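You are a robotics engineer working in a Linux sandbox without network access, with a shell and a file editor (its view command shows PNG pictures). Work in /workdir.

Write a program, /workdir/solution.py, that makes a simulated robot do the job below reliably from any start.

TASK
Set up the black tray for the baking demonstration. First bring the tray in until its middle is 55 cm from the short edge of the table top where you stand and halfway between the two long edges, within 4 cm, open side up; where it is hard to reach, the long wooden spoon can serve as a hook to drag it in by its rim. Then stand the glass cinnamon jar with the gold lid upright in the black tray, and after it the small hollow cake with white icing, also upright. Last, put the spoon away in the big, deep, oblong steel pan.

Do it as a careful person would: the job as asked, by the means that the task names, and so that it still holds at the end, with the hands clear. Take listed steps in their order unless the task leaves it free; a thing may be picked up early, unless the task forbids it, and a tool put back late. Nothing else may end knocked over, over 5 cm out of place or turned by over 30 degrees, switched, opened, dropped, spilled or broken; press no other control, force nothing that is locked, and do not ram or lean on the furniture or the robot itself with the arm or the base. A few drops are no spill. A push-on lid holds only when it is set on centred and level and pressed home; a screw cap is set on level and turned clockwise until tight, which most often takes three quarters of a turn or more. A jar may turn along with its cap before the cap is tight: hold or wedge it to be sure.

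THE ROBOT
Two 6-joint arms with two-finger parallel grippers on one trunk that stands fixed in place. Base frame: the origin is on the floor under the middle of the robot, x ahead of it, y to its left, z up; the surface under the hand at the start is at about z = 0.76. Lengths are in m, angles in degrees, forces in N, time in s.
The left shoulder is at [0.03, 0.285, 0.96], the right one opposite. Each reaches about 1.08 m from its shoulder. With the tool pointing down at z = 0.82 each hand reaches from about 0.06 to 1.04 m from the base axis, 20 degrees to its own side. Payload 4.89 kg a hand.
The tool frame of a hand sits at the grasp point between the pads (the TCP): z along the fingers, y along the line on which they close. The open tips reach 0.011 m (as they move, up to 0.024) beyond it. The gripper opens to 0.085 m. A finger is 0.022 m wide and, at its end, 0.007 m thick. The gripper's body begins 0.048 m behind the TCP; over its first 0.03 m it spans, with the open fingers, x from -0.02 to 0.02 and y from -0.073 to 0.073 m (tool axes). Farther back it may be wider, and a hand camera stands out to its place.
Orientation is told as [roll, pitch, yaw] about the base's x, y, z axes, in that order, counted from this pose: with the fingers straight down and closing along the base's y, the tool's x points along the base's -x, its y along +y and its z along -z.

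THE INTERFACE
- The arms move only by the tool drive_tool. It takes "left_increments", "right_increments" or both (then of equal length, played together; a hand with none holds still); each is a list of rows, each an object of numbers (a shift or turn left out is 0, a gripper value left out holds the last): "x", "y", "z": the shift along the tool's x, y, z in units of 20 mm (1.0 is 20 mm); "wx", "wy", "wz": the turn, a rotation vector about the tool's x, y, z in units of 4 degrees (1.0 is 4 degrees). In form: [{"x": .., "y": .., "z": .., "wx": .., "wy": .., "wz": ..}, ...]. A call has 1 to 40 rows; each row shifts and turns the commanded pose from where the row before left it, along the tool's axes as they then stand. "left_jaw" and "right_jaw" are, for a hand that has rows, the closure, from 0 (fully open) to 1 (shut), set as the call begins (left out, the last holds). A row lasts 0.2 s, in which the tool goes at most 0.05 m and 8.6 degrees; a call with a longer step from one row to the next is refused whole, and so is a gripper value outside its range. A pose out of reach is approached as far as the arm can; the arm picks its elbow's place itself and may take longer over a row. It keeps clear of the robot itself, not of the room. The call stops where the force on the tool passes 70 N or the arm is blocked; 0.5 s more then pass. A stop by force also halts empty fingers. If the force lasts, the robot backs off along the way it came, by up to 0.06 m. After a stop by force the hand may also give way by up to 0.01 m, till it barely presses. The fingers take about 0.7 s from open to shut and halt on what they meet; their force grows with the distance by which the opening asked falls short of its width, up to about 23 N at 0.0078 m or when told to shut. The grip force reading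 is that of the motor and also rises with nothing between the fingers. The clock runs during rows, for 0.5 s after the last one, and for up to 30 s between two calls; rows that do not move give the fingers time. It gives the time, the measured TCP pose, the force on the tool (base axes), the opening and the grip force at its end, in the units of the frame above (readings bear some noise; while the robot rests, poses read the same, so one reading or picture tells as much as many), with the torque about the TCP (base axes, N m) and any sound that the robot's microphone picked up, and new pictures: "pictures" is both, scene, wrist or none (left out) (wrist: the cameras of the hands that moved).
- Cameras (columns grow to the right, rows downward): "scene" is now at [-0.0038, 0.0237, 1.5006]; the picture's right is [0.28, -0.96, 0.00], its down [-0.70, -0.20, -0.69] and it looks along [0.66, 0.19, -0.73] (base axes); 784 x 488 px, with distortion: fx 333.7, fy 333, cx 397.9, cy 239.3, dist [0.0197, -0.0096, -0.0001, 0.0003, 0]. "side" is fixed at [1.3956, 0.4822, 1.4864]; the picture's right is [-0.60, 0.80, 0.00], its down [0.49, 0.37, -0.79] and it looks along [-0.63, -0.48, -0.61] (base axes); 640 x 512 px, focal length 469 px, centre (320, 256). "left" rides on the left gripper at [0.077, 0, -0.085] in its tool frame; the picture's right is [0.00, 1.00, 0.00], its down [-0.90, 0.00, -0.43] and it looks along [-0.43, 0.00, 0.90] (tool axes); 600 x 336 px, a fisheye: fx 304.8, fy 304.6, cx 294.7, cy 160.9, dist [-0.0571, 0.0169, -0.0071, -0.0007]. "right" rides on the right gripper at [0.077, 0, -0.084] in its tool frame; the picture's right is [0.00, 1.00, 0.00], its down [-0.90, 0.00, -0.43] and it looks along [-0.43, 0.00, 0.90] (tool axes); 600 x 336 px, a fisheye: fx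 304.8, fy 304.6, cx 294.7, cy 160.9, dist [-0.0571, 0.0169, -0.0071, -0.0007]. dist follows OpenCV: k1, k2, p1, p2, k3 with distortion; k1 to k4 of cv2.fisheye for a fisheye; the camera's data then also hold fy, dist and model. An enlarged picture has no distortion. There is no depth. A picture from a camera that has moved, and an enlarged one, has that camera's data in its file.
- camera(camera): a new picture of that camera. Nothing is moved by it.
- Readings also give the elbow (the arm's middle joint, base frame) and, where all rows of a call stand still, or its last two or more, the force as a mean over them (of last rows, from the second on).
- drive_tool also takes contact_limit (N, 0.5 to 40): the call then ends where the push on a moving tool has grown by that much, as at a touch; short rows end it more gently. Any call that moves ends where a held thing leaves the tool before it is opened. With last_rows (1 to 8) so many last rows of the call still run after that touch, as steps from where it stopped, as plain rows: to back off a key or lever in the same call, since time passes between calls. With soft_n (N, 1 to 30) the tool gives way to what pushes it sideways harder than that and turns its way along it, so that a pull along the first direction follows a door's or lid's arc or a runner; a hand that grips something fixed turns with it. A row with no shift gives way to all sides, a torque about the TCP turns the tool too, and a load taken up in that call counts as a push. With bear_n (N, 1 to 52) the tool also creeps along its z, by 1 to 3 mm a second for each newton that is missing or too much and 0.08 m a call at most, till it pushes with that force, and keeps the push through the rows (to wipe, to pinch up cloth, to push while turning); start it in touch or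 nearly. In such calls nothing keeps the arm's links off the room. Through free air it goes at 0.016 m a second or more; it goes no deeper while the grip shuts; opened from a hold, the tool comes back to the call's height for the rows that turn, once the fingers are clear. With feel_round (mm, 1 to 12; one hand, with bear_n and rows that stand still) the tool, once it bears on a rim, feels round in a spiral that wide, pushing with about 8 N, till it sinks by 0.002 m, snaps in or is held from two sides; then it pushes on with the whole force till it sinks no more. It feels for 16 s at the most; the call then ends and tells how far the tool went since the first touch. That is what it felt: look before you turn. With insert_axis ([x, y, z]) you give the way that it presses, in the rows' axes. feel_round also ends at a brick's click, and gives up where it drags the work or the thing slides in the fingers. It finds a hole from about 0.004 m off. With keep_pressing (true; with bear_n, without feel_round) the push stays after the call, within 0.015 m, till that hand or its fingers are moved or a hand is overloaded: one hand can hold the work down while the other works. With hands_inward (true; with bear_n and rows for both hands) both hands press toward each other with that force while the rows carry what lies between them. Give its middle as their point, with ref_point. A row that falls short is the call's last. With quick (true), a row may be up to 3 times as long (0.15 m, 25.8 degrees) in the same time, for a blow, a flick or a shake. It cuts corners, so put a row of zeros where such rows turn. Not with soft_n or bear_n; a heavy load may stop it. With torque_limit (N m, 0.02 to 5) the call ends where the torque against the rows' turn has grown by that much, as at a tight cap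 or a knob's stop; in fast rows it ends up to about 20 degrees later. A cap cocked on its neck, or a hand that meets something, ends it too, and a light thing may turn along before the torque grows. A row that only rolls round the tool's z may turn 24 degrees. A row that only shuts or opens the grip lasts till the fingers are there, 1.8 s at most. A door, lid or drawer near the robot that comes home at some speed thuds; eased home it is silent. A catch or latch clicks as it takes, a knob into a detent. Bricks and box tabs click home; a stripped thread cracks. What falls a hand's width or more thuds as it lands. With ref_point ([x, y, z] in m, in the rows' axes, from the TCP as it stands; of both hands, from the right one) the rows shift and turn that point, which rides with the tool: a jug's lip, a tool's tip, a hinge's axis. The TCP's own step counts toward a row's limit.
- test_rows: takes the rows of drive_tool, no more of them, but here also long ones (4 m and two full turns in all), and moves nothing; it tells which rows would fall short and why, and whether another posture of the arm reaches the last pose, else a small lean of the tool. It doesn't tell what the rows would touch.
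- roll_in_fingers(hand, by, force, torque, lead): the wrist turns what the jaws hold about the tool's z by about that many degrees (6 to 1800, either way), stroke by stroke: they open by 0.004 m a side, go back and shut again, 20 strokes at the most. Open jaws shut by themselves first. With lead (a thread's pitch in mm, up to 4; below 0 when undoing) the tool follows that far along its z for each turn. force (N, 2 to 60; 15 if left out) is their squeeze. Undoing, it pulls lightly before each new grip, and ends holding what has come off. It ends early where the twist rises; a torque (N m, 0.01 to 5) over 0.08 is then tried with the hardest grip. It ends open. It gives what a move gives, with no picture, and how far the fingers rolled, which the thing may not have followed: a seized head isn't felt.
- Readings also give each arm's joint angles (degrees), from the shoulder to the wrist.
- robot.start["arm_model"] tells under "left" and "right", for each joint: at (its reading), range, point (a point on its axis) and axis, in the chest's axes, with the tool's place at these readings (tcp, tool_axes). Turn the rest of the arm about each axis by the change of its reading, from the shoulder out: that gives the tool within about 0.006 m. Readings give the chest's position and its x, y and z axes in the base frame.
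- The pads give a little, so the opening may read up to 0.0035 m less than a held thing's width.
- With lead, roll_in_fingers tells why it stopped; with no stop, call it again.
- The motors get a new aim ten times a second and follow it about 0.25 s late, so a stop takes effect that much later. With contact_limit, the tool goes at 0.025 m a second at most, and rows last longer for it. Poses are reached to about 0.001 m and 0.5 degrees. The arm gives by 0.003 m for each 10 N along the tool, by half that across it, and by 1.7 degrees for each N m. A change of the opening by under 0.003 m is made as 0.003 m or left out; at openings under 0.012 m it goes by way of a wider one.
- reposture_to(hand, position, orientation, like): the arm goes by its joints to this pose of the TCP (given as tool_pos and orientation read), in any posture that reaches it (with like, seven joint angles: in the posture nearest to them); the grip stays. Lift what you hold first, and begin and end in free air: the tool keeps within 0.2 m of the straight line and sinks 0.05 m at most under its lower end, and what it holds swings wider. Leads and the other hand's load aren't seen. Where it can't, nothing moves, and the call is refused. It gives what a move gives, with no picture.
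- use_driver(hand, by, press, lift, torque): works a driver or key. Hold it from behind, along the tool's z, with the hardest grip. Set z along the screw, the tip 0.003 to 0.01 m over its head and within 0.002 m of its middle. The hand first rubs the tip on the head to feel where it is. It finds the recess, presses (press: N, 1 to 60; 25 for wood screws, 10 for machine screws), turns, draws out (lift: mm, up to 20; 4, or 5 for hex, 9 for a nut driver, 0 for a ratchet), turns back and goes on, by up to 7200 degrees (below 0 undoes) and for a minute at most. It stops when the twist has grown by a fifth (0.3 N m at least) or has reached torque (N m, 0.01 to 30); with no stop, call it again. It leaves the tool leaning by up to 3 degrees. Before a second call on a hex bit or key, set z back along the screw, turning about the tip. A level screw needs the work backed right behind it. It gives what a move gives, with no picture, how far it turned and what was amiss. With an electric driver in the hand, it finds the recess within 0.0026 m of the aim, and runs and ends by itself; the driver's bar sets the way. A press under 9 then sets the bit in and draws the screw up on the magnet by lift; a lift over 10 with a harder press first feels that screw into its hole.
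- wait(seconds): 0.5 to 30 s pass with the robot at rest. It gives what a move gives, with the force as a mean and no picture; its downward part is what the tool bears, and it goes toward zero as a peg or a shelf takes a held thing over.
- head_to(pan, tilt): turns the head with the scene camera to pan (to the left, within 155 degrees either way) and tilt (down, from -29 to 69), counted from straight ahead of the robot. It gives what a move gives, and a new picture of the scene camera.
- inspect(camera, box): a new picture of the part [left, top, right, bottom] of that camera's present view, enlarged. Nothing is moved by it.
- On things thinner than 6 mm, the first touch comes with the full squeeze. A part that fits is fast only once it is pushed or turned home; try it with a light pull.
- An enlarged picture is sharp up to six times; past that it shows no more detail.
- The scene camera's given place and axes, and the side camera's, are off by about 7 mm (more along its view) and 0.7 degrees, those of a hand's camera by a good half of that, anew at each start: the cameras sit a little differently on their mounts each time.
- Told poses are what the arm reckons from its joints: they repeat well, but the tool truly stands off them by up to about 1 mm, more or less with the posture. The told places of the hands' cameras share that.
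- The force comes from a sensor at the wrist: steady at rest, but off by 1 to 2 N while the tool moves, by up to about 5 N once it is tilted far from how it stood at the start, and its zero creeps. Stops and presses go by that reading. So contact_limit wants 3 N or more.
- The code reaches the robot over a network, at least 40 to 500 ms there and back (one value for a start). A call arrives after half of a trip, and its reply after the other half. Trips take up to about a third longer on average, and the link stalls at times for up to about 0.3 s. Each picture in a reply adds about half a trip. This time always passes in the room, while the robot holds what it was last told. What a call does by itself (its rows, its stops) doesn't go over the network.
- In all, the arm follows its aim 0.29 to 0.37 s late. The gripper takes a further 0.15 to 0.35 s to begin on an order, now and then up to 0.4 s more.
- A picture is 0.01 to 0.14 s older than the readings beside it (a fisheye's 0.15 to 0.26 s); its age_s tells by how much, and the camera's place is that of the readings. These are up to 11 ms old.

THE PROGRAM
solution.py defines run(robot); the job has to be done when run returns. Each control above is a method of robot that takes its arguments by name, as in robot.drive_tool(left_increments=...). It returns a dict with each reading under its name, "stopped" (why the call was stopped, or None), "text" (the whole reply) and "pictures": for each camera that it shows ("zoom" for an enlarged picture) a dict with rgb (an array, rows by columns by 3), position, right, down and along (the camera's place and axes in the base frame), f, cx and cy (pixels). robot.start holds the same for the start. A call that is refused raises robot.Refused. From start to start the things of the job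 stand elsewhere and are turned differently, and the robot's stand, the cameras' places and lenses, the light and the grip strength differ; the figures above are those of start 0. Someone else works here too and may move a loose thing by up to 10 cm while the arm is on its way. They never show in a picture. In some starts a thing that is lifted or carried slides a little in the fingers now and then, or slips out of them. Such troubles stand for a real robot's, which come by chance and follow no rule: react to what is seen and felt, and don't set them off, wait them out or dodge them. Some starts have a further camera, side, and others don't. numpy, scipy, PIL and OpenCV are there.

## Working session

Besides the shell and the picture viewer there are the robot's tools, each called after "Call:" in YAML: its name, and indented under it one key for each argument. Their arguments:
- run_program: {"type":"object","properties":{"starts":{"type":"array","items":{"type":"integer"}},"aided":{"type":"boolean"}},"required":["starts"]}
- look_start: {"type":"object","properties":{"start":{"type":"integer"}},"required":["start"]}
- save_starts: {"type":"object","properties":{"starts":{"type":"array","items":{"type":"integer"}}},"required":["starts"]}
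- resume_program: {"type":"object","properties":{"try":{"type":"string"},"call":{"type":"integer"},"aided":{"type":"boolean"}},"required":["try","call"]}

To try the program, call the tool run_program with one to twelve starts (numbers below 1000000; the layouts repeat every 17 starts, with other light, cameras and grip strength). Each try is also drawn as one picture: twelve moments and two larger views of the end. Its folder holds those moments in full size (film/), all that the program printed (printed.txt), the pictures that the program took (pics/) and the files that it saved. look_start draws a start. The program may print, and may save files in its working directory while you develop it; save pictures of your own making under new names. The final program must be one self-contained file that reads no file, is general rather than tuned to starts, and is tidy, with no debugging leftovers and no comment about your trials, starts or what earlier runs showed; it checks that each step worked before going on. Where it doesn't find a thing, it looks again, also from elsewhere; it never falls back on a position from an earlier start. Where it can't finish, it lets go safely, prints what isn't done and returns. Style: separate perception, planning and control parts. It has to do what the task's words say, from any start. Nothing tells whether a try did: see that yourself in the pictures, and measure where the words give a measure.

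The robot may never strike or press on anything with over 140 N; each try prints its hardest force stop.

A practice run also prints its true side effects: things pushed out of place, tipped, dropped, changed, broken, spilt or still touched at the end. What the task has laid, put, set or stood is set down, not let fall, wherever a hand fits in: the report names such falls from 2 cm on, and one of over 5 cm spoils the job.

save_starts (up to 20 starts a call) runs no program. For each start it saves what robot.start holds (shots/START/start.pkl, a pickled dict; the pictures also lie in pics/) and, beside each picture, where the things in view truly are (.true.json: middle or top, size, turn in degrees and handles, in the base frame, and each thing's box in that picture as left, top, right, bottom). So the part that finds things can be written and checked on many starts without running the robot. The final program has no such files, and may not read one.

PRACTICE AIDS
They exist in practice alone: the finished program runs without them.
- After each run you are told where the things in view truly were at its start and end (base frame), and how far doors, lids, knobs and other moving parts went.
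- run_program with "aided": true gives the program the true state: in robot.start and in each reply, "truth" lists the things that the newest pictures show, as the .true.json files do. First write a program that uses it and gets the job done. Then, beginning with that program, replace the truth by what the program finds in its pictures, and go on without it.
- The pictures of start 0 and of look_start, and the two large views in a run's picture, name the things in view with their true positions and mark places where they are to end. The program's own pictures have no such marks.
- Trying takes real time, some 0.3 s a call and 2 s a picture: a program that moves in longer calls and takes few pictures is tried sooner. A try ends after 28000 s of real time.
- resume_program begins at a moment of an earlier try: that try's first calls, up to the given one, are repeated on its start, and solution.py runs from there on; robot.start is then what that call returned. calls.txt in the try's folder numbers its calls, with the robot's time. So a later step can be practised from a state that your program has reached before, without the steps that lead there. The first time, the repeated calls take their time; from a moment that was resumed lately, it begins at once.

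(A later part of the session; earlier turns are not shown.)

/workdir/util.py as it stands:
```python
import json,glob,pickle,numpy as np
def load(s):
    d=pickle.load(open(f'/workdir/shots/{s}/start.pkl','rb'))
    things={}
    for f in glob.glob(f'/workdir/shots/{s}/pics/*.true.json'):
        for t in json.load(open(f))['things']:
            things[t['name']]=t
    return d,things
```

View /tmp/a.png

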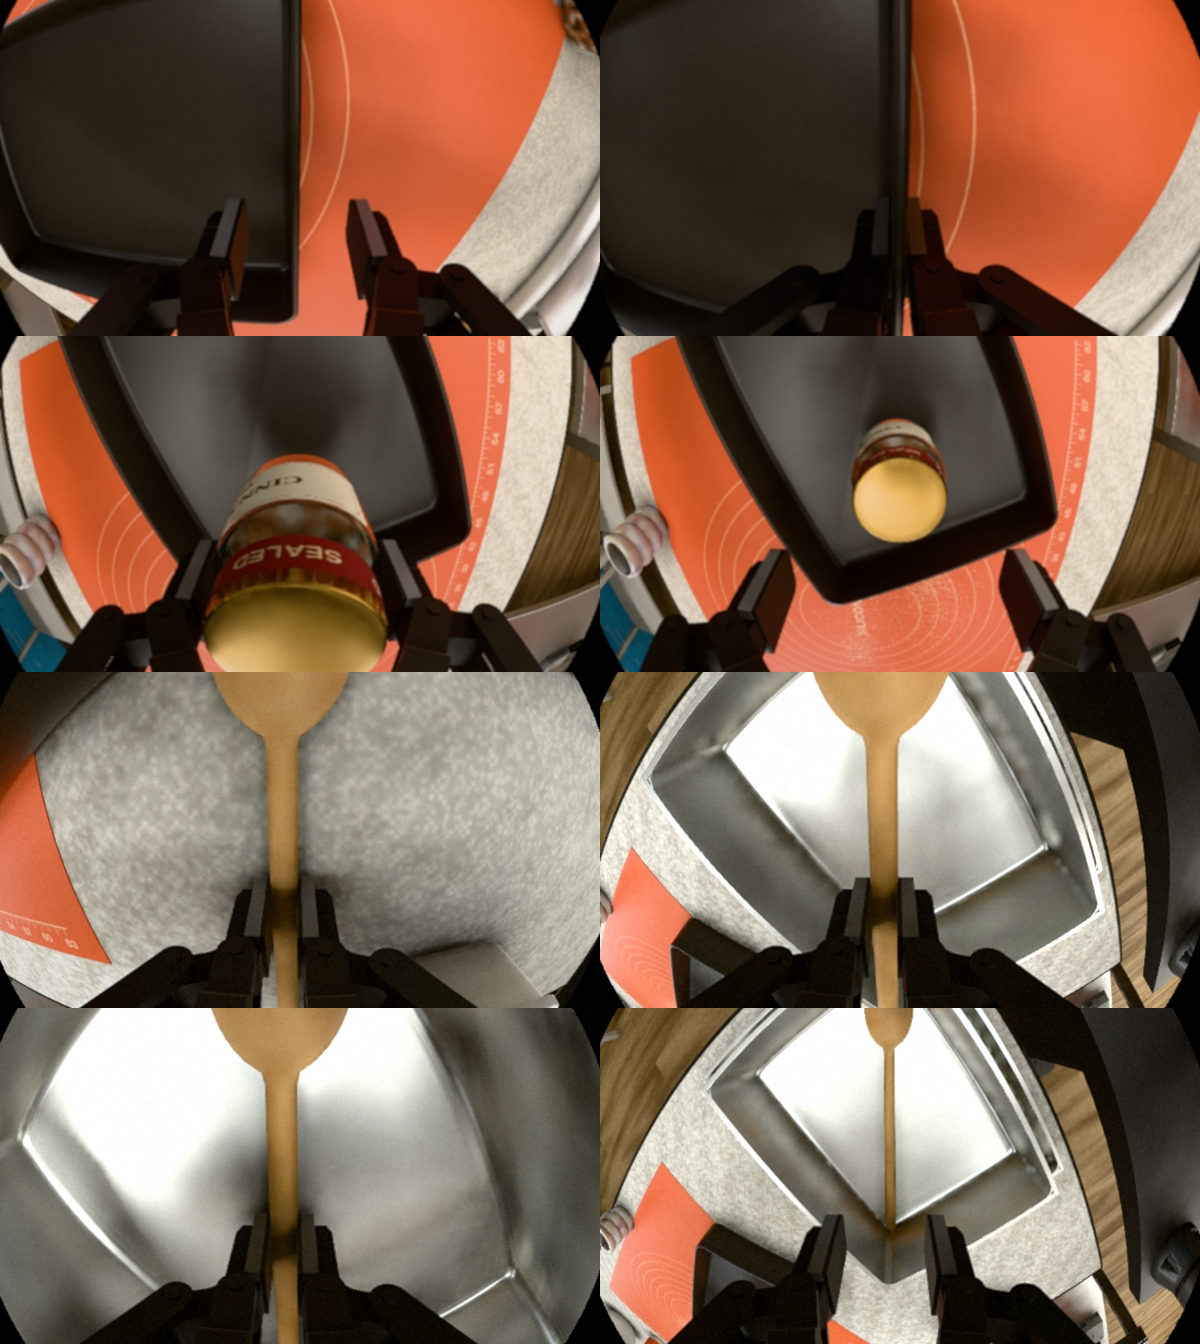

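```bash
cd /workdir; cat > dev/base.py <<'E'
"""Set up the black tray for the baking demonstration.

The tray is drawn in by its rim, the cinnamon jar and the iced cake are stood in it,
and the wooden spoon is laid in the deep steel pan.

Parts: geometry, perception (pictures to poses), planning (poses to paths),
control (paths to robot calls) and the job itself. Lengths are in m and angles in degrees.
A pose is a 4 x 4 matrix in the base frame.
"""
from collections import namedtuple
from itertools import product

import cv2
import numpy as np
from scipy.optimize import least_squares
from scipy.spatial.transform import Rotation

# ======================================================================================
# The things and their geometry
# ======================================================================================

TABLE_Z = 0.76
TABLE_WIDTH = 0.66
TRAY_GOAL = 0.55            # from the near short edge, on the table's middle line
UP = np.array([0.0, 0.0, 1.0])

# Each thing is a rounded rectangle drawn up along its z; its origin is the middle of its foot.
# 'floor' is the height of the inner floor of a thing that is open at the top.
Shape = namedtuple("Shape", "length width height corner floor")
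SHAPES = {
    "tray": Shape(0.300, 0.220, 0.060, 0.020, 0.004),
    "jar": Shape(0.064, 0.064, 0.095, 0.032, None),
    "cake": Shape(0.058, 0.058, 0.085, 0.029, None),
    "spoon": Shape(0.299, 0.048, 0.016, 0.020, None),     # its x points to the bowl
    "pan": Shape(0.259, 0.194, 0.104, 0.006, 0.007),
    "tub": Shape(0.130, 0.130, 0.069, 0.030, None),
}
WALL = 0.004


def make_pose(position, axes=np.eye(3)):
    position, axes = np.asarray(position, float), np.asarray(axes, float)
    pose = np.zeros(np.broadcast_shapes(position.shape[:-1], axes.shape[:-2]) + (4, 4))
    pose[..., :3, :3], pose[..., :3, 3], pose[..., 3, 3] = axes, position, 1.0
    return pose


def direction(heading):
    heading = np.radians(heading)
    return np.stack([np.cos(heading), np.sin(heading), np.zeros_like(heading)], -1)


def level_pose(x, y, z=TABLE_Z, yaw=0.0):
    """The pose of something that stands upright."""
    yaw = np.asarray(yaw, float)
    ahead = direction(yaw)
    axes = np.stack([ahead, direction(yaw + 90), np.broadcast_to(UP, ahead.shape)], -1)
    return make_pose(np.stack(np.broadcast_arrays(x, y, z), -1), axes)


def tool_pose(position, heading, tilt):
    """Fingers closing level and across the heading, leaning towards it by tilt from straight down."""
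    heading, tilt = np.broadcast_arrays(np.asarray(heading, float), np.radians(tilt))
    z = np.sin(tilt)[..., None] * direction(heading) - np.cos(tilt)[..., None] * UP
    y = direction(heading + 90)
    return make_pose(position, np.stack([np.cross(y, z), y, z], -1))


def inverse(pose):
    axes = np.swapaxes(pose[..., :3, :3], -1, -2)
    return make_pose(-np.einsum("...ij,...j->...i", axes, pose[..., :3, 3]), axes)


def apply(pose, points):
    """Points (..., n, 3) given in the pose's frame, in the base frame."""
    return np.asarray(points, float) @ np.swapaxes(pose[..., :3, :3], -1, -2) + pose[..., None, :3, 3]


def shifted(pose, shift):
    return make_pose(pose[..., :3, 3] + shift, pose[..., :3, :3])


def backed(pose, distance):
    """A tool pose drawn back along its fingers."""
    return shifted(pose, -distance * pose[..., :3, 2])


def place_of(pose):
    return pose[..., :3, 3]


def middle_of(name, pose):
    return place_of(pose) + pose[..., :3, 2] * SHAPES[name].height / 2


def yaw_of(pose):
    return np.degrees(np.arctan2(pose[..., 1, 0], pose[..., 0, 0]))


def is_upright(pose):
    return pose[2, 2] > 0.95


def wrap(angle, period=360.0):
    return (angle + period / 2) % period - period / 2


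def gap(a, b):
    """The level distance between two poses."""
    return float(np.linalg.norm(place_of(a)[:2] - place_of(b)[:2]))


def turn_between(a, b):
    """The rotation vector, in a's axes and in radians, that turns pose a into pose b."""
    return Rotation.from_matrix(a[:3, :3].T @ b[:3, :3]).as_rotvec()


def between(a, b, fractions):
    """Poses on the straight way from a to b."""
    fractions = np.asarray(fractions, float)[:, None]
    turns = Rotation.from_rotvec(fractions * turn_between(a, b)).as_matrix()
    return make_pose(place_of(a) + fractions * (place_of(b) - place_of(a)), a[:3, :3] @ turns)


def grid(*axes):
    """All combinations of the given values, as one flat array per axis."""
    return [a.ravel() for a in np.meshgrid(*axes, indexing="ij")]


def outline_distance(shape, xy):
    """Signed distance of points from a shape's outline, seen along its z."""
    q = np.abs(xy) - np.array([shape.length, shape.width]) / 2 + shape.corner
    return np.linalg.norm(np.maximum(q, 0), axis=-1) + np.minimum(q.max(-1), 0) - shape.corner


def outline(shape, z, spacing=0.01, inset=0.0):
    """Points round a shape's outline at a height, and their outward normals, in its own frame."""
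    half = np.array([shape.length, shape.width]) / 2 - shape.corner
    radius = shape.corner - inset
    corners = [half * signs for signs in ((1, 1), (-1, 1), (-1, -1), (1, -1))]
    centres, headings = [], []
    for k, corner in enumerate(corners):
        n = max(1, round(abs(radius) * np.pi / 2 / spacing))
        centres += [corner] * n
        headings += list(90 * k + 90 * (np.arange(n) + 0.5) / n)
        side = corners[(k + 1) % 4] - corner
        n = round(np.linalg.norm(side) / spacing)
        centres += [corner + side * (i + 0.5) / n for i in range(n)]
        headings += [90 * k + 90] * n
    normals = direction(np.array(headings, float))
    return np.column_stack([centres, np.full(len(centres), z)]) + radius * normals, normals

E
cat > dev/planning.py <<'E'

# ======================================================================================
# Planning
# ======================================================================================

OPEN = 0.085                # the widest opening of the fingers
PINCH_OPENING = 0.044       # the opening with which a rim or a handle is approached
APPROACH = 0.10             # how far back from a grip the hand waits and looks
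CAMERA_IN_TOOL = np.array([0.077, 0.0, -0.085])
CAMERA_LOOKS = np.array([-0.43, 0.0, 0.903])
LEAST_ROOM = 0.004          # no plan passes closer than this to anything
AMPLE_ROOM = 0.03


def hand_spheres(opening):
    """Spheres (x, y, z, radius in the tool frame) that cover wrist, gripper and hand camera."""
    spheres = [(0, 0, z, 0.047) for z in (-0.27, -0.23, -0.19, -0.15)]
    spheres += [(0, 0, -0.118, 0.042), (0, 0, -0.09, 0.036), (0, 0, -0.068, 0.02)]
    spheres += [(0.08, 0, -0.095, 0.028), (0.05, 0, -0.115, 0.025)]
    for side in (-1, 1):
        pad = opening / 2 + 0.005
        spheres += [(0, side * pad, z, 0.009) for z in (0.008, -0.008)]
        spheres += [(0, side * (pad + 0.007), -0.026, 0.012), (0, side * (0.024 + 0.3 * opening), -0.046, 0.016),
                    (0, side * (0.04 + 0.18 * opening), -0.066, 0.02), (0, side * 0.035, -0.088, 0.024)]
    return np.array(spheres)


def cover_points(name):
    """Points on a thing's surface, in its own frame, for keeping it clear of others."""
    shape = SHAPES[name]
    return np.vstack([outline(shape, z, 0.02)[0] for z in (0.0, shape.height / 2, shape.height)])


def distance_to(name, pose, points):
    """Signed distance of points from a thing; an open thing counts with its walls only."""
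    shape = SHAPES[name]
    local = (points - place_of(pose)) @ pose[:3, :3]
    across = outline_distance(shape, local[..., :2])
    if shape.floor:
        across = np.abs(across + WALL / 2) - WALL / 2
    along = np.abs(local[..., 2] - shape.height / 2) - shape.height / 2
    return np.hypot(np.maximum(across, 0), np.maximum(along, 0)) + np.minimum(np.maximum(across, along), 0)


def room_from(things, points, radii=0.0):
    """The least free room between spheres (..., n, 3) and the given things."""
    room = np.full(points.shape[:-2], np.inf)
    for name, pose in things.items():
        room = np.minimum(room, (distance_to(name, pose, points) - radii).min(-1))
    return room


def without(things, *names):
    return {name: pose for name, pose in things.items() if name not in names}


class Arm:
    """Kinematics of one arm. The left one is worked out as the mirror image of a right one."""

    JOINTS = [0, 1, 3, 4, 5, 6]     # those of the seven readings that move

    def __init__(self, side, start):
        model = start["arm_model"][side]
        self.side = side
        self.mirror = np.array([1.0, -1.0 if side == "left" else 1.0, 1.0])
        points = (np.array(model["point"]) + start["chest position"]) * self.mirror
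        tcp = (np.array(model["tcp"]) + start["chest position"]) * self.mirror
        across = direction(model["at"][0] + 90.0)
        in_plane = points - np.outer(points @ across, across)
        self.base = points[0]
        self.upper = np.linalg.norm(in_plane[3] - in_plane[1])
        self.fore = np.linalg.norm(in_plane[4] - in_plane[3])
        self.wrist = np.linalg.norm(in_plane[6] - in_plane[5]) * 0 + self._wrist_length(model, points)
        self.upper_offset = (points[1] - self.base) @ across
        self.wrist_offset = (points[5] - self.base) @ across
        self.hand = (tcp - points[5]) @ (np.array(model["tool_axes"][2]) * self.mirror)
        self.limits = np.array(model["range"])[self.JOINTS] + [8.0, -8.0]
        self.limits[4] = 25.0, 155.0        # away from the wrist's singular postures

    def _wrist_length(self, model, points):
        return abs((points[6] - points[5]) @ (np.array(model["axis"][5]) * self.mirror))

    def _links(self, joints):
        """Sideways axis, elbow, end of the forearm and wrist axis (mirrored frame)."""
        q = np.radians(joints)
        ahead, across = direction(joints[..., 0]), direction(joints[..., 0] + 90)

        def leaning(angle):
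            return np.sin(angle)[..., None] * ahead + np.cos(angle)[..., None] * UP

        elbow = self.base + self.upper * leaning(q[..., 1])
        forearm_end = elbow + self.fore * leaning(q[..., 1] + q[..., 2])
        return across, elbow, forearm_end, leaning(q[..., 1] + q[..., 2] - q[..., 3] + np.pi / 2)

    def pose_at(self, joints):
        across, _, forearm_end, axis = self._links(joints)
        swing, roll = np.radians(joints[..., 4:5] - 90), np.radians(joints[..., 5:6])
        z = np.cos(swing) * np.cross(across, axis) - np.sin(swing) * across
        x = -np.cos(roll) * axis - np.sin(roll) * np.cross(z, axis)
        tcp = forearm_end + self.wrist_offset * across + self.wrist * axis + self.hand * z
        x, z = x * self.mirror, z * self.mirror
        return make_pose(tcp * self.mirror, np.stack([x, np.cross(z, x), z], -1))

    def joints_for(self, poses):
        """Joint angles with the elbow up; a pose out of reach gets a straight elbow, beyond its limit."""
        x, z = poses[..., :3, 0] * self.mirror, poses[..., :3, 2] * self.mirror
        centre = place_of(poses) * self.mirror - self.hand * z - self.base
        radius = np.maximum(np.hypot(centre[..., 0], centre[..., 1]), self.wrist_offset)
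        heading = np.degrees(np.arctan2(centre[..., 1], centre[..., 0]) - np.arcsin(self.wrist_offset / radius))
        ahead, across = direction(heading), direction(heading + 90)
        swing = -np.arcsin(np.clip((z * across).sum(-1), -1, 1))
        lean = np.arctan2((z * ahead).sum(-1), -z[..., 2])
        axis = np.cos(lean)[..., None] * ahead + np.sin(lean)[..., None] * UP
        end = centre - self.wrist * axis
        out, up = (end * ahead).sum(-1), end[..., 2]
        cosine = (out ** 2 + up ** 2 - self.upper ** 2 - self.fore ** 2) / (2 * self.upper * self.fore)
        elbow = np.arccos(np.clip(cosine, -1, 1))
        shoulder = np.arctan2(out, up) - np.arctan2(self.fore * np.sin(elbow), self.upper + self.fore * np.cos(elbow))
        roll = np.arctan2(-(x * np.cross(z, axis)).sum(-1), -(x * axis).sum(-1))
        angles = np.degrees([shoulder, elbow, shoulder + elbow + lean, swing + np.pi / 2, roll])
        return np.stack([heading, *angles], -1)

    def spheres(self, joints, poses, opening):
        """Centres and radii of spheres that cover the arm from the elbow on."""
        across, elbow, end, axis = self._links(joints)
        links = [(elbow + k * self.upper_offset * across, 0.065) for k in (0.0, 0.5, 1.0)]
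        links += [(elbow + k * (end - elbow), 0.05) for k in np.linspace(0.15, 1.0, 8)]
        links += [(end + k * self.wrist_offset * across, 0.05) for k in (-0.15, 0.35, 0.7)]
        links += [(end + self.wrist_offset * across + k * axis, 0.05) for k in (-0.025, 0.02, 0.06)]
        hand = hand_spheres(opening)
        centres = np.stack([centre for centre, _ in links], -2) * self.mirror
        return (np.concatenate([centres, apply(poses, hand[:, :3])], -2),
                np.concatenate([[radius for _, radius in links], hand[:, 3]]))

    def merit(self, paths, things, opening):
        """How good each path (..., steps, 4, 4) is: 0 at best, minus infinity where it can't be done."""
        joints = self.joints_for(paths)
        slack = np.minimum(joints - self.limits[:, 0], self.limits[:, 1] - joints).min(-2)
        jump = np.abs(np.diff(joints, axis=-2)).max((-1, -2), initial=0.0)
        possible = (slack.min(-1) > 0) & (jump < 60)
        merit = np.full(possible.shape, -np.inf)
        centres, radii = self.spheres(joints[possible], paths[possible], opening)
        bulky = radii > 0.01                # the finger tips alone may come down to the table
        over_table = (centres[..., bulky, 2] - radii[bulky]).min(-1) - TABLE_Z
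        room = np.minimum(room_from(things, centres, radii), over_table).min(-1)
        cramped = np.maximum(1 - room / AMPLE_ROOM, 0) ** 2
        strained = (np.maximum(1 - slack[possible] / [10, 10, 20, 10, 15, 10], 0) ** 2).sum(-1)
        merit[possible] = np.where(room > LEAST_ROOM, -3 * cramped - strained, -np.inf)
        return merit

    def rest_pose(self):
        """High at the arm's own side, out of the head camera's view of the table."""
        return self.pose_at(np.array([-28.0, -15.0, 100.0, 85.0, 90.0, 0.0]))

    def free_way(self, start, goal, things, opening):
        """Legs (arrays of poses) through free air, even in the joints; by a raised posture if need be."""
        first, last = self.joints_for(start), self.joints_for(goal)

        def raised(joints):
            return np.array([joints[0], min(joints[1], 15.0), 85.0, min(joints[1], 15.0) + 85.0, 90.0, joints[5]])

        def leg(a, b):
            return a + np.linspace(0, 1, 41)[:, None] * (b - a)

        def room(joints):
            centres, radii = self.spheres(joints, self.pose_at(joints), opening)
            over_table = (centres[..., 2] - radii).min(-1) - TABLE_Z
            return np.minimum(room_from(things, centres, radii), over_table)

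        wanted = min(AMPLE_ROOM, room(np.array([first, last])).min() - 0.002)
        ways = [[leg(first, last)], [leg(first, raised(first)), leg(raised(first), last)],
                [leg(first, raised(last)), leg(raised(last), last)],
                [leg(first, raised(first)), leg(raised(first), raised(last)), leg(raised(last), last)]]
        way = max(ways, key=lambda legs: min(wanted, *(room(joints).min() for joints in legs)))
        return [self.pose_at(joints) for joints in way]


def approach_path(grips):
    """Poses from the waiting place in to each grip."""
    return np.stack([backed(grips, d) for d in np.linspace(APPROACH, 0, 5)], -3)


def turned_about(pose, pivot, shift, angle, fractions):
    """The path of a pose that is turned about an upright axis through pivot while it is shifted."""
    fractions = np.asarray(fractions, float)
    moved = pivot + fractions[:, None] * shift
    return level_pose(*moved.T, fractions * angle) @ shifted(pose, -pivot)


def plan_view(arm, target, things, now, distance=0.30, heading=None):
    """A tool pose from which the hand camera looks down on a point; returns (merit, pose)."""
    headings, tilts, ranges = grid(np.arange(-180, 180, 15.0), np.arange(-60, 31, 10.0),
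                                   distance * np.array([0.85, 1.0, 1.2]))
    poses = tool_pose(np.zeros(3), headings, tilts)
    looks = poses[:, :3, :3] @ CAMERA_LOOKS
    poses = shifted(poses, target - ranges[:, None] * looks - poses[:, :3, :3] @ CAMERA_IN_TOOL)
    slant = np.degrees(np.arccos(-looks[:, 2]))
    merit = arm.merit(poses[:, None], things, OPEN) - (slant / 30) ** 2 - 3 * np.abs(ranges / distance - 1)
    merit -= np.abs(arm.joints_for(poses) - arm.joints_for(now)).max(-1) / 300
    if heading is not None:
        merit -= np.abs(wrap(headings - heading)) / 20
    best = np.argmax(merit)
    return merit[best], poses[best]


Plan = namedtuple("Plan", "merit side grip target")     # target: where the thing is to end


def best_of(plans):
    return max((plan for plan in plans if plan and np.isfinite(plan.merit)),
               key=lambda plan: plan.merit, default=None)


def drag_path(tool, tray, target, steps=9):
    """The tool's path that slides the tray to the target pose."""
    return turned_about(tool, place_of(tray), place_of(target) - place_of(tray),
                        wrap(yaw_of(target) - yaw_of(tray)), np.linspace(0, 1, steps))


def rim_grips(tray):
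    """Pinches of the tray's wall, and what each one costs."""
    shape = SHAPES["tray"]
    walls, along, flips, tilts = grid(np.arange(4), [-0.7, -0.35, 0.0, 0.35, 0.7], [0, 180],
                                      [-50.0, -35.0, -18.0, 0.0, 18.0, 35.0])
    out = np.where(walls % 2, shape.width, shape.length) / 2 - WALL / 2
    along = along * np.where(walls % 2, shape.length, shape.width) / 2
    places = direction(90.0 * walls) * out[:, None] + direction(90.0 * walls + 90) * along[:, None]
    places[:, 2] = shape.height - 0.02 + np.abs(tilts) / 4000
    return tray @ tool_pose(places, 90.0 * walls + 90 + flips, tilts), np.abs(tilts) / 40 + np.abs(along) * 12


def plan_drag(arm, things, goal, passengers=()):
    """Where to pinch the tray and how it is to stand at the goal point."""
    tray, others = things["tray"], without(things, "tray", *passengers)
    grips, cost = rim_grips(tray)
    reach = arm.merit(approach_path(grips), things, PINCH_OPENING) - cost
    plans = []
    for turn in (0, -15, 15, -30, 30, -45, 45):
        target = level_pose(goal[0], goal[1], tray[2, 3], yaw_of(tray) + turn)
        room = room_from(others, apply(drag_path(tray, tray, target)[1:], cover_points("tray")))
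        if room.min() < min(LEAST_ROOM, room_from(others, apply(tray, cover_points("tray")))):
            continue
        paths = drag_path(np.eye(4), tray, target) @ grips[:, None]
        paths = np.concatenate([paths, backed(paths[:, -1:], 0.06)], 1)
        merit = reach + arm.merit(paths, others, PINCH_OPENING) - abs(turn) / 30
        merit -= 3 * max(1 - room[-1] / 0.05, 0) ** 2 + 3 * max(1 - room.min() / AMPLE_ROOM, 0) ** 2
        best = np.argmax(merit)
        plans.append(Plan(merit[best], arm.side, grips[best], target))
    return best_of(plans)


def body_grips(name, pose):
    """Grips across a jar or cake that stands or lies, and what each one costs."""
    height = SHAPES[name].height
    if is_upright(pose):
        headings, tilts, short = grid(np.arange(-180, 180, 10.0), [-66, -58, -50, -40, -28, -15, 0, 15, 28],
                                      [0.0, 0.008])
        places = place_of(pose) + (height - 0.028) * UP
        places = places - (short * np.sign(tilts))[:, None] * direction(headings)
        return tool_pose(places, headings, tilts), np.abs(tilts) / 50 + short * 150
    to_foot = np.degrees(np.arctan2(-pose[1, 2], -pose[0, 2]))
    flips, tilts = grid([1, -1], [25.0, 35.0, 45.0, 55.0])
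    place = place_of(pose) + pose[:3, 2] * height * 0.62 + 0.003 * UP
    return tool_pose(place, to_foot + 90 * (1 - flips), tilts * flips), np.abs(tilts - 40) / 30


def spoon_grips(spoon):
    """Pinches of the handle near the spoon's balance point, with the hand camera towards the bowl."""
    along, tilts = grid([-0.03, -0.01, 0.012, 0.03], [-30.0, -15.0, 0.0, 15.0])
    grips = tool_pose(along[:, None] * direction(0.0), 180.0, tilts)
    lowest = 0.024 * np.cos(np.radians(tilts)) + 0.011 * np.abs(np.sin(np.radians(tilts)))
    return spoon @ shifted(grips, (lowest + 0.0015)[:, None] * UP), np.abs(tilts) / 15 + np.abs(along - 0.012) * 20


def tray_spots(tray):
    """Upright poses on the tray's floor, well away from its walls, and what each one costs."""
    x, y, yaws = grid([-0.08, -0.06, 0.06, 0.08], [-0.035, 0.0, 0.035], np.arange(-180, 180, 15.0))
    return tray @ level_pose(x, y, SHAPES["tray"].floor, yaws), np.abs(y) * 8 + (np.abs(x) - 0.06) * 10


def pan_spots(pan):
    """The spoon fits flat in the pan only from corner to corner."""
    yaws = np.array([35.5, -35.5, 144.5, -144.5])
    return pan @ level_pose(0.0, 0.0, SHAPES["pan"].floor, yaws), np.zeros(len(yaws))


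def carry_legs(name, start, target, things):
    """A thing's way up, across and down: three arrays of its poses, no higher than they need be."""
    centre = make_pose([0, 0, SHAPES[name].height / 2])
    points = cover_points(name)
    for lift in np.arange(0.085, 0.17, 0.02):
        level = TABLE_Z + lift + SHAPES[name].height / 2
        a, b = (shifted(pose @ centre, (level - middle_of(name, pose)[2]) * UP) for pose in (start, target))
        across = between(a, b, np.linspace(0, 1, 17)) @ inverse(centre)
        if room_from(things, apply(across, points)).min() > 0.02:
            break
    steps = np.linspace(0, 1, 5)
    return between(start, across[0], steps), across, between(across[-1], target, steps)


def plan_set_down(arm, name, held, tool, spots, things, opening):
    """The best spot for a thing whose pose in the tool frame is held; returns (merit, spot)."""
    poses, cost = spots
    others, to_tool = without(things, name), inverse(held)
    tools = poses @ to_tool
    descents = np.stack([shifted(tools, rise * UP) for rise in (0.09, 0.06, 0.03, 0.0)], 1)
    merit = arm.merit(descents, others, opening) - cost
    if name != "spoon":
        room = room_from(others, apply(poses, cover_points(name)))
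        merit -= np.where(room > 0.012, 3 * np.maximum(1 - room / 0.04, 0) ** 2, np.inf)
    merit -= np.abs(arm.joints_for(tools) - arm.joints_for(tool)).max(-1) / 150
    best = -np.inf, None
    for i in np.argsort(-merit)[:6]:
        if merit[i] > best[0]:
            path = np.concatenate(carry_legs(name, tool @ held, poses[i], others)) @ to_tool
            total = merit[i] + arm.merit(path[None], others, opening)[0] / 2
            best = max(best, (total, poses[i]), key=lambda pair: pair[0])
    return best


def plan_transfer(arm, name, things, spots):
    """How to grip a thing so that it can be set down at one of the spots."""
    pose = things[name]
    grips, cost = spoon_grips(pose) if name == "spoon" else body_grips(name, pose)
    opening = PINCH_OPENING if name == "spoon" else OPEN
    merit = arm.merit(approach_path(grips), without(things, name), opening) - cost
    merit -= np.abs(arm.joints_for(grips)[:, 5]) / 400
    best, tried = None, {}
    for i in np.argsort(-merit):
        if not merit[i] > (best.merit + 0.3 if best else -np.inf):
            break
        kind = round(grips[i, 2, 0], 2), arm.joints_for(grips[i])[5] > 0
        tried[kind] = tried.get(kind, 0) + 1
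        if tried[kind] <= 3:
            after, spot = plan_set_down(arm, name, inverse(grips[i]) @ pose, grips[i], spots, things, opening)
            best = best_of([best, Plan(merit[i] + after, arm.side, grips[i], spot)])
    return best

E
cat > dev/t_plan.py <<'E'
import sys,time; sys.path.insert(0,'/workdir')
exec(open('/workdir/dev/base.py').read()); exec(open('/workdir/dev/planning.py').read())
from util import load
np.set_printoptions(suppress=True,precision=3,linewidth=200)
NAMES={'black tray':'tray','sealed cinnamon jar':'jar','mini iced cake':'cake','wooden spoon':'spoon','deep steel pan':'pan','lidded tub':'tub'}
def truth_things(T):
    th={NAMES[n]:level_pose(t['centre'][0],t['centre'][1],0.761 if n=='black tray' else 0.76,t['yaw']) for n,t in T.items() if n in NAMES}
    tb=T['skirted table top']; yaw=wrap(tb['yaw']+180); o=np.array(tb['top'])-direction(yaw)*0.898
    return level_pose(o[0],o[1],0.76,yaw),th
def desc(arm,g):
    return '%s pos %s tilt %.0f q %s'%(arm.side,place_of(g),np.degrees(np.arcsin(-g[2,0])),arm.joints_for(g).round(0))
if __name__=='__main__':
  for s in range(17):
    d,T=load(s); arms={k:Arm(k,d) for k in ('left','right')}
    if s==0:
      for k,a in arms.items():
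        P=make_pose(d[k+'_tool_pos'],Rotation.from_euler('xyz',d[k+'_orientation'],degrees=True).as_matrix()@np.diag([-1,1,-1]))
        print(a.upper,a.fore,a.wrist,a.upper_offset,a.wrist_offset,a.hand,a.joints_for(P),d[k+'_joint angles'],np.abs(a.pose_at(a.joints_for(P))-P).max(),place_of(a.rest_pose()))
        q=np.array([20,30,60,120,70,-100.]); print(a.joints_for(a.pose_at(q)))
    table,th=truth_things(T); goal=apply(table,[[0.55,0,0]])[0]
    t=time.time(); p=best_of(plan_drag(a,th,goal) for a in arms.values())
    print(s,'tray %.2f'%p.merit,desc(arms[p.side],p.grip),'turn %.0f'%wrap(yaw_of(p.target)-yaw_of(th['tray'])),'%.1fs'%(time.time()-t)); th['tray']=p.target
    for n in ('jar','cake','spoon'):
        t=time.time(); p=best_of(plan_transfer(a,n,th,pan_spots(th['pan']) if n=='spoon' else tray_spots(th['tray'])) for a in arms.values())
        if p is None: print('   ',n,'NONE'); continue
        print('   ',n,'%.2f'%p.merit,desc(arms[p.side],p.grip),'->',arms[p.side].joints_for(p.target@inverse(th[n])@p.grip).round(0),'%.1fs'%(time.time()-t)); th[n]=p.target
E
python3 dev/t_plan.py
```

```text
0.4249787501413421 0.39194879763262575 0.10006749000000002 0.1380115931283213 0.13400955729701128 0.24196526 [12.457  2.762 86.671 89.433 90.    12.457] [12.4, 2.7, 0.0, 86.7, 89.4, 90.0, 12.4] 2.220446049250313e-16 [0.459 0.48  1.163]
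[  20.   30.   60.  120.   70. -100.]
0.4250009046918998 0.39203052112076064 0.09998220999999999 0.13798351263010528 0.13398283710560333 0.24208037 [-2.032  8.044 87.275 95.319 90.    -1.932] [-2.0, 8.1, 0.0, 87.3, 95.3, 90.0, -2.0] 2.220446049250313e-16 [ 0.459 -0.48   1.163]
[  20.   30.   60.  120.   70. -100.]
0 tray -1.65 right pos [ 0.881 -0.074  0.801] tilt -0 q [ 14.  68.  32. 101.  90.  80.] turn -15 0.2s
    jar -0.20 right pos [ 0.705 -0.294  0.827] tilt -0 q [ -1.  34.  95. 128.  90.  -1.] -> [ 21.  50.  65. 114.  90. -26.] 0.3s
    cake -0.57 right pos [ 0.93  -0.294  0.817] tilt 15 q [ -1.  57.  59. 130.  90.  -1.] -> [ 17.  61.  49. 121.  81. -38.] 0.2s
    spoon -1.19 left pos [0.578 0.138 0.785] tilt -0 q [ 15.  31. 108. 139.  90. 105.] -> [ 47.  36.  97. 133.  90. 102.] 0.0s
1 tray -1.13 left pos [0.881 0.138 0.801] tilt -0 q [ 10.  64.  42. 106.  90. -84.] turn 0 0.1s
    jar -0.14 left pos [ 0.658 -0.14   0.827] tilt 0 q [ 34.  54.  58. 111.  90.   4.] -> [ 15.  44.  76. 120.  90.   1.] 0.2s
    cake -1.79 right pos [ 1.065 -0.177  0.817] tilt -40 q [  2.  79.  26. 142.  72. 158.] -> [ 15.  70.  36. 116.  51. 105.] 0.1s
    spoon -1.19 left pos [0.578 0.238 0.785] tilt -0 q [  5.  27. 115. 142.  90.  95.] -> [ 40.  28. 112. 140.  90.  95.] 0.0s
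2 tray -1.00 left pos [0.802 0.093 0.801] tilt -0 q [ 14.  54.  61. 115.  90. -77.] turn 0 0.2s
    jar -0.21 right pos [ 0.702 -0.248  0.827] tilt -0 q [  3.  35.  93. 128.  90.   3.] -> [ 22.  50.  63. 114.  90.  24.] 0.1s
    cake -0.51 right pos [ 0.97  -0.23   0.817] tilt 15 q [  4.  65.  41. 122.  91.   4.] -> [ 17.  60.  51. 125.  83. -26.] 0.0s
    spoon -1.19 left pos [0.578 0.138 0.785] tilt -0 q [ 15.  31. 108. 139.  90. 105.] -> [ 47.  36.  97. 133.  90. 102.] 0.0s
3 tray -0.86 left pos [0.82  0.147 0.801] tilt -0 q [  10.   54.   62.  115.   90. -101.] turn 0 0.2s
    jar -0.15 left pos [ 0.653 -0.152  0.827] tilt 0 q [ 35.  55.  56. 111.  90.   5.] -> [ 14.  61.  42. 104.  90.   8.] 0.2s
    cake -5.50 right pos [ 1.102 -0.185  0.817] tilt -58 q [ -0.  90.  13. 158.  65. 163.] -> [ 22.  61.  77. 189.  56. 155.] 0.0s
    spoon -1.19 left pos [0.578 0.238 0.785] tilt -0 q [  5.  27. 115. 142.  90.  95.] -> [ 40.  28. 112. 140.  90.  95.] 0.0s
4 tray -1.06 left pos [0.833 0.147 0.801] tilt -0 q [ 10.  55.  58. 114.  90. -82.] turn 0 0.2s
    jar -0.41 left pos [ 0.77  -0.117  0.827] tilt 15 q [ 28.  58.  55. 128.  90.  -2.] -> [ 13.  60.  49. 125.  91.   6.] 0.2s
    cake -0.37 right pos [ 0.871 -0.196  0.817] tilt -0 q [  6.  58.  51. 109.  90.   6.] -> [ 28.  65.  36. 101.  90.  -0.] 0.2s
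    spoon -1.17 left pos [0.628 0.238 0.785] tilt -0 q [  5.  32. 107. 139.  90.  95.] -> [ 37.  31. 107. 138.  90.  92.] 0.0s
5 tray -1.30 right pos [ 0.863 -0.315  0.801] tilt -0 q [ -2.  54.  61. 115.  90. 114.] turn -15 0.1s
    jar -0.35 right pos [ 0.542 -0.367  0.827] tilt 0 q [-10.  16. 124. 140.  90.   0.] -> [  3.  46.  72. 118.  90.  43.] 0.2s
    cake -0.49 right pos [ 0.924 -0.746  0.817] tilt 15 q [-29.  64.  44. 123.  90.   1.] -> [ -3.  51.  70. 135.  88.  -8.] 0.0s
    spoon -0.95 left pos [ 0.804 -0.013  0.785] tilt -0 q [ 21.  63.  45. 109.  90.  66.] -> [ 39.  38.  95. 132.  90.  48.] 0.1s
6 tray -0.68 left pos [0.862 0.096 0.801] tilt -0 q [ 13.  63.  43. 106.  90.   3.] turn 0 0.2s
    jar -0.16 left pos [ 0.587 -0.143  0.827] tilt 0 q [ 37.  47.  70. 117.  90.  -3.] -> [ 14.  44.  76. 120.  90. -21.] 0.2s
    cake -0.62 right pos [ 0.814 -0.194  0.817] tilt 15 q [  7.  45.  82. 142.  89.  -3.] -> [ 24.  68.  35. 118.  88.  -7.] 0.4s
    spoon -1.19 left pos [0.578 0.238 0.785] tilt -0 q [  5.  27. 115. 142.  90.  95.] -> [ 40.  28. 112. 140.  90.  95.] 0.0s
7 tray -1.48 left pos [0.98  0.115 0.805] tilt 18 q [  8.  74.  25. 114.  79. -37.] turn 0 0.1s
    jar -0.14 left pos [ 0.645 -0.086  0.827] tilt 0 q [ 31.  47.  70. 117.  90.   1.] -> [ 10.  43.  77. 120.  90. -19.] 0.3s
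    cake -2.61 right pos [ 1.023 -0.079  0.817] tilt -40 q [  6.  78.  26. 135.  63. 143.] -> [ 29.  82.  19. 137.  71. 156.] 0.2s
    spoon -1.17 left pos [0.578 0.338 0.785] tilt -0 q [ -6.  25. 119. 144.  90.  84.] -> [ 31.  21. 125. 146.  90.  86.] 0.1s
8 tray -1.10 right pos [ 0.965 -0.17   0.805] tilt 18 q [  9.  68.  38. 122.  98.  27.] turn 0 0.1s
    jar -0.23 right pos [ 0.66  -0.344  0.827] tilt 0 q [ -6.  28. 104. 133.  90.   4.] -> [ 10.  46.  72. 118.  90.   4.] 0.1s
    cake -0.65 right pos [ 1.015 -0.373  0.817] tilt 15 q [ -6.  71.  30. 116.  89.  -5.] -> [ 17.  52.  68. 134.  88.  -8.] 0.1s
    spoon -1.19 left pos [0.578 0.038 0.785] tilt -0 q [ 24.  36.  99. 135.  90. 114.] -> [ 53.  46.  79. 125.  90. 107.] 0.0s
9 tray -0.79 right pos [ 0.84  -0.023  0.801] tilt -0 q [ 18.  65.  39. 104.  90.  38.] turn 0 0.2s
    jar -0.33 right pos [ 0.705 -0.192  0.827] tilt 0 q [  8.  37.  89. 126.  90.  -2.] -> [ 30.  62.  40. 102.  90.   8.] 0.1s
    cake -1.06 right pos [ 1.012 -0.146  0.817] tilt 28 q [  6.  72.  34. 132.  79. -22.] -> [ 17.  59.  59. 139.  71. -40.] 0.1s
    spoon -1.19 left pos [0.578 0.238 0.785] tilt -0 q [  5.  27. 115. 142.  90.  95.] -> [ 40.  28. 112. 140.  90.  95.] 0.0s
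10 tray -1.28 right pos [ 0.851 -0.008  0.801] tilt -0 q [ 19.  69.  32. 101.  90.  98.] turn 0 0.2s
    jar -0.13 right pos [ 0.8   -0.237  0.827] tilt -0 q [  4.  46.  72. 118.  90.   4.] -> [ 21.  49.  65. 114.  90.  -7.] 0.1s
    cake -1.76 right pos [ 1.068 -0.288  0.817] tilt -40 q [ -7.  77.  28. 135.  62. 141.] -> [  8.  59.  61. 134.  52. 113.] 0.3s
    spoon -1.19 left pos [0.578 0.138 0.785] tilt -0 q [ 15.  31. 108. 139.  90. 105.] -> [ 47.  36.  97. 133.  90. 102.] 0.0s
11 tray -0.81 left pos [0.858 0.136 0.801] tilt -0 q [ 11.  60.  50. 110.  90. -74.] turn 0 0.2s
    jar -0.16 left pos [ 0.589 -0.191  0.827] tilt 0 q [ 40.  52.  61. 113.  90.  -0.] -> [ 15.  44.  75. 119.  90.   0.] 0.2s
    cake -0.75 right pos [ 0.898 -0.204  0.817] tilt 15 q [  6.  55.  62. 132.  92.   6.] -> [ 24.  70.  30. 114.  84. -21.] 0.3s
    spoon -1.19 left pos [0.578 0.238 0.785] tilt -0 q [  5.  27. 115. 142.  90.  95.] -> [ 40.  28. 112. 140.  90.  95.] 0.0s
12 tray -0.65 right pos [ 0.857 -0.069  0.801] tilt -0 q [ 15.  64.  41. 105.  90.  99.] turn 0 0.2s
    jar -0.34 right pos [ 0.693 -0.3    0.827] tilt -0 q [ -1.  32.  97. 130.  90.  -1.] -> [ 12.  59.  47. 106.  90. -11.] 0.2s
    cake -2.31 right pos [ 1.099 -0.351  0.817] tilt -40 q [ -8.  81.  21. 139.  73. 158.] -> [ 12.  59.  64. 143.  55. 123.] 0.2s
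    spoon -1.18 left pos [0.628 0.088 0.785] tilt -0 q [ 19.  38.  96. 133.  90. 109.] -> [ 47.  44.  83. 127.  90. 102.] 0.0s
13 tray -0.65 left pos [0.763 0.17  0.801] tilt -0 q [  9.  46.  77. 123.  90. -77.] turn 0 0.3s
    jar -0.12 left pos [ 0.624 -0.126  0.827] tilt 0 q [ 34.  49.  67. 116.  90.   4.] -> [ 18.  56.  53. 109.  90.   3.] 0.2s
    cake -0.58 right pos [ 0.832 -0.193  0.817] tilt 15 q [  7.  47.  78. 140.  89.  -3.] -> [ 28.  66.  39. 119.  84. -25.] 0.3s
    spoon -1.19 left pos [0.578 0.238 0.785] tilt -0 q [  5.  27. 115. 142.  90.  95.] -> [ 40.  28. 112. 140.  90.  95.] 0.0s
14 tray -1.61 right pos [ 0.929 -0.267  0.801] tilt -0 q [  1.  67.  36. 103.  90.  88.] turn 15 0.1s
    jar -0.59 right pos [ 0.576 -0.272  0.827] tilt -0 q [  2.  21. 116. 137.  90.   2.] -> [  9.  65.  36. 100.  90.  79.] 0.5s
    cake -1.08 right pos [ 1.025 -0.593  0.817] tilt 28 q [-19.  69.  40. 137.  86.  -8.] -> [ -2.  60.  57. 140.  74. -32.] 0.1s
    spoon -1.30 left pos [0.86  0.043 0.785] tilt -0 q [ 17.  68.  36. 104.  90.  62.] -> [ 32.  37.  95. 132.  90. 112.] 0.1s
15 tray -0.72 left pos [0.861 0.227 0.801] tilt -0 q [  4.  56.  57. 113.  90.   6.] turn 0 0.3s
    jar -0.29 right pos [ 0.67  -0.223  0.827] tilt 0 q [  6.  32.  98. 130.  90.  -4.] -> [ 25.  54.  56. 110.  90. -15.] 0.1s
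    cake -0.47 right pos [ 0.949 -0.245  0.817] tilt 15 q [  3.  61.  50. 126.  91.   3.] -> [ 21.  64.  43. 121.  85. -20.] 0.0s
    spoon -1.19 left pos [0.578 0.188 0.785] tilt -0 q [ 10.  29. 112. 141.  90. 100.] -> [ 44.  32. 105. 137.  90.  99.] 0.0s
16 tray -0.72 left pos [0.881 0.084 0.801] tilt -0 q [ 14.  68.  34. 102.  90. -73.] turn 0 0.1s
    jar -0.22 left pos [ 0.596 -0.275  0.827] tilt 0 q [ 44.  64.  37. 101.  90.   4.] -> [ 17.  53.  58. 111.  90.  11.] 0.3s
    cake -0.37 right pos [ 0.926 -0.228  0.817] tilt -0 q [  4.  67.  33. 100.  90.   4.] -> [ 17.  55.  57. 111.  90. -22.] 0.1s
    spoon -1.19 left pos [0.578 0.138 0.785] tilt -0 q [ 15.  31. 108. 139.  90. 105.] -> [ 47.  36.  97. 133.  90. 102.] 0.0s
```

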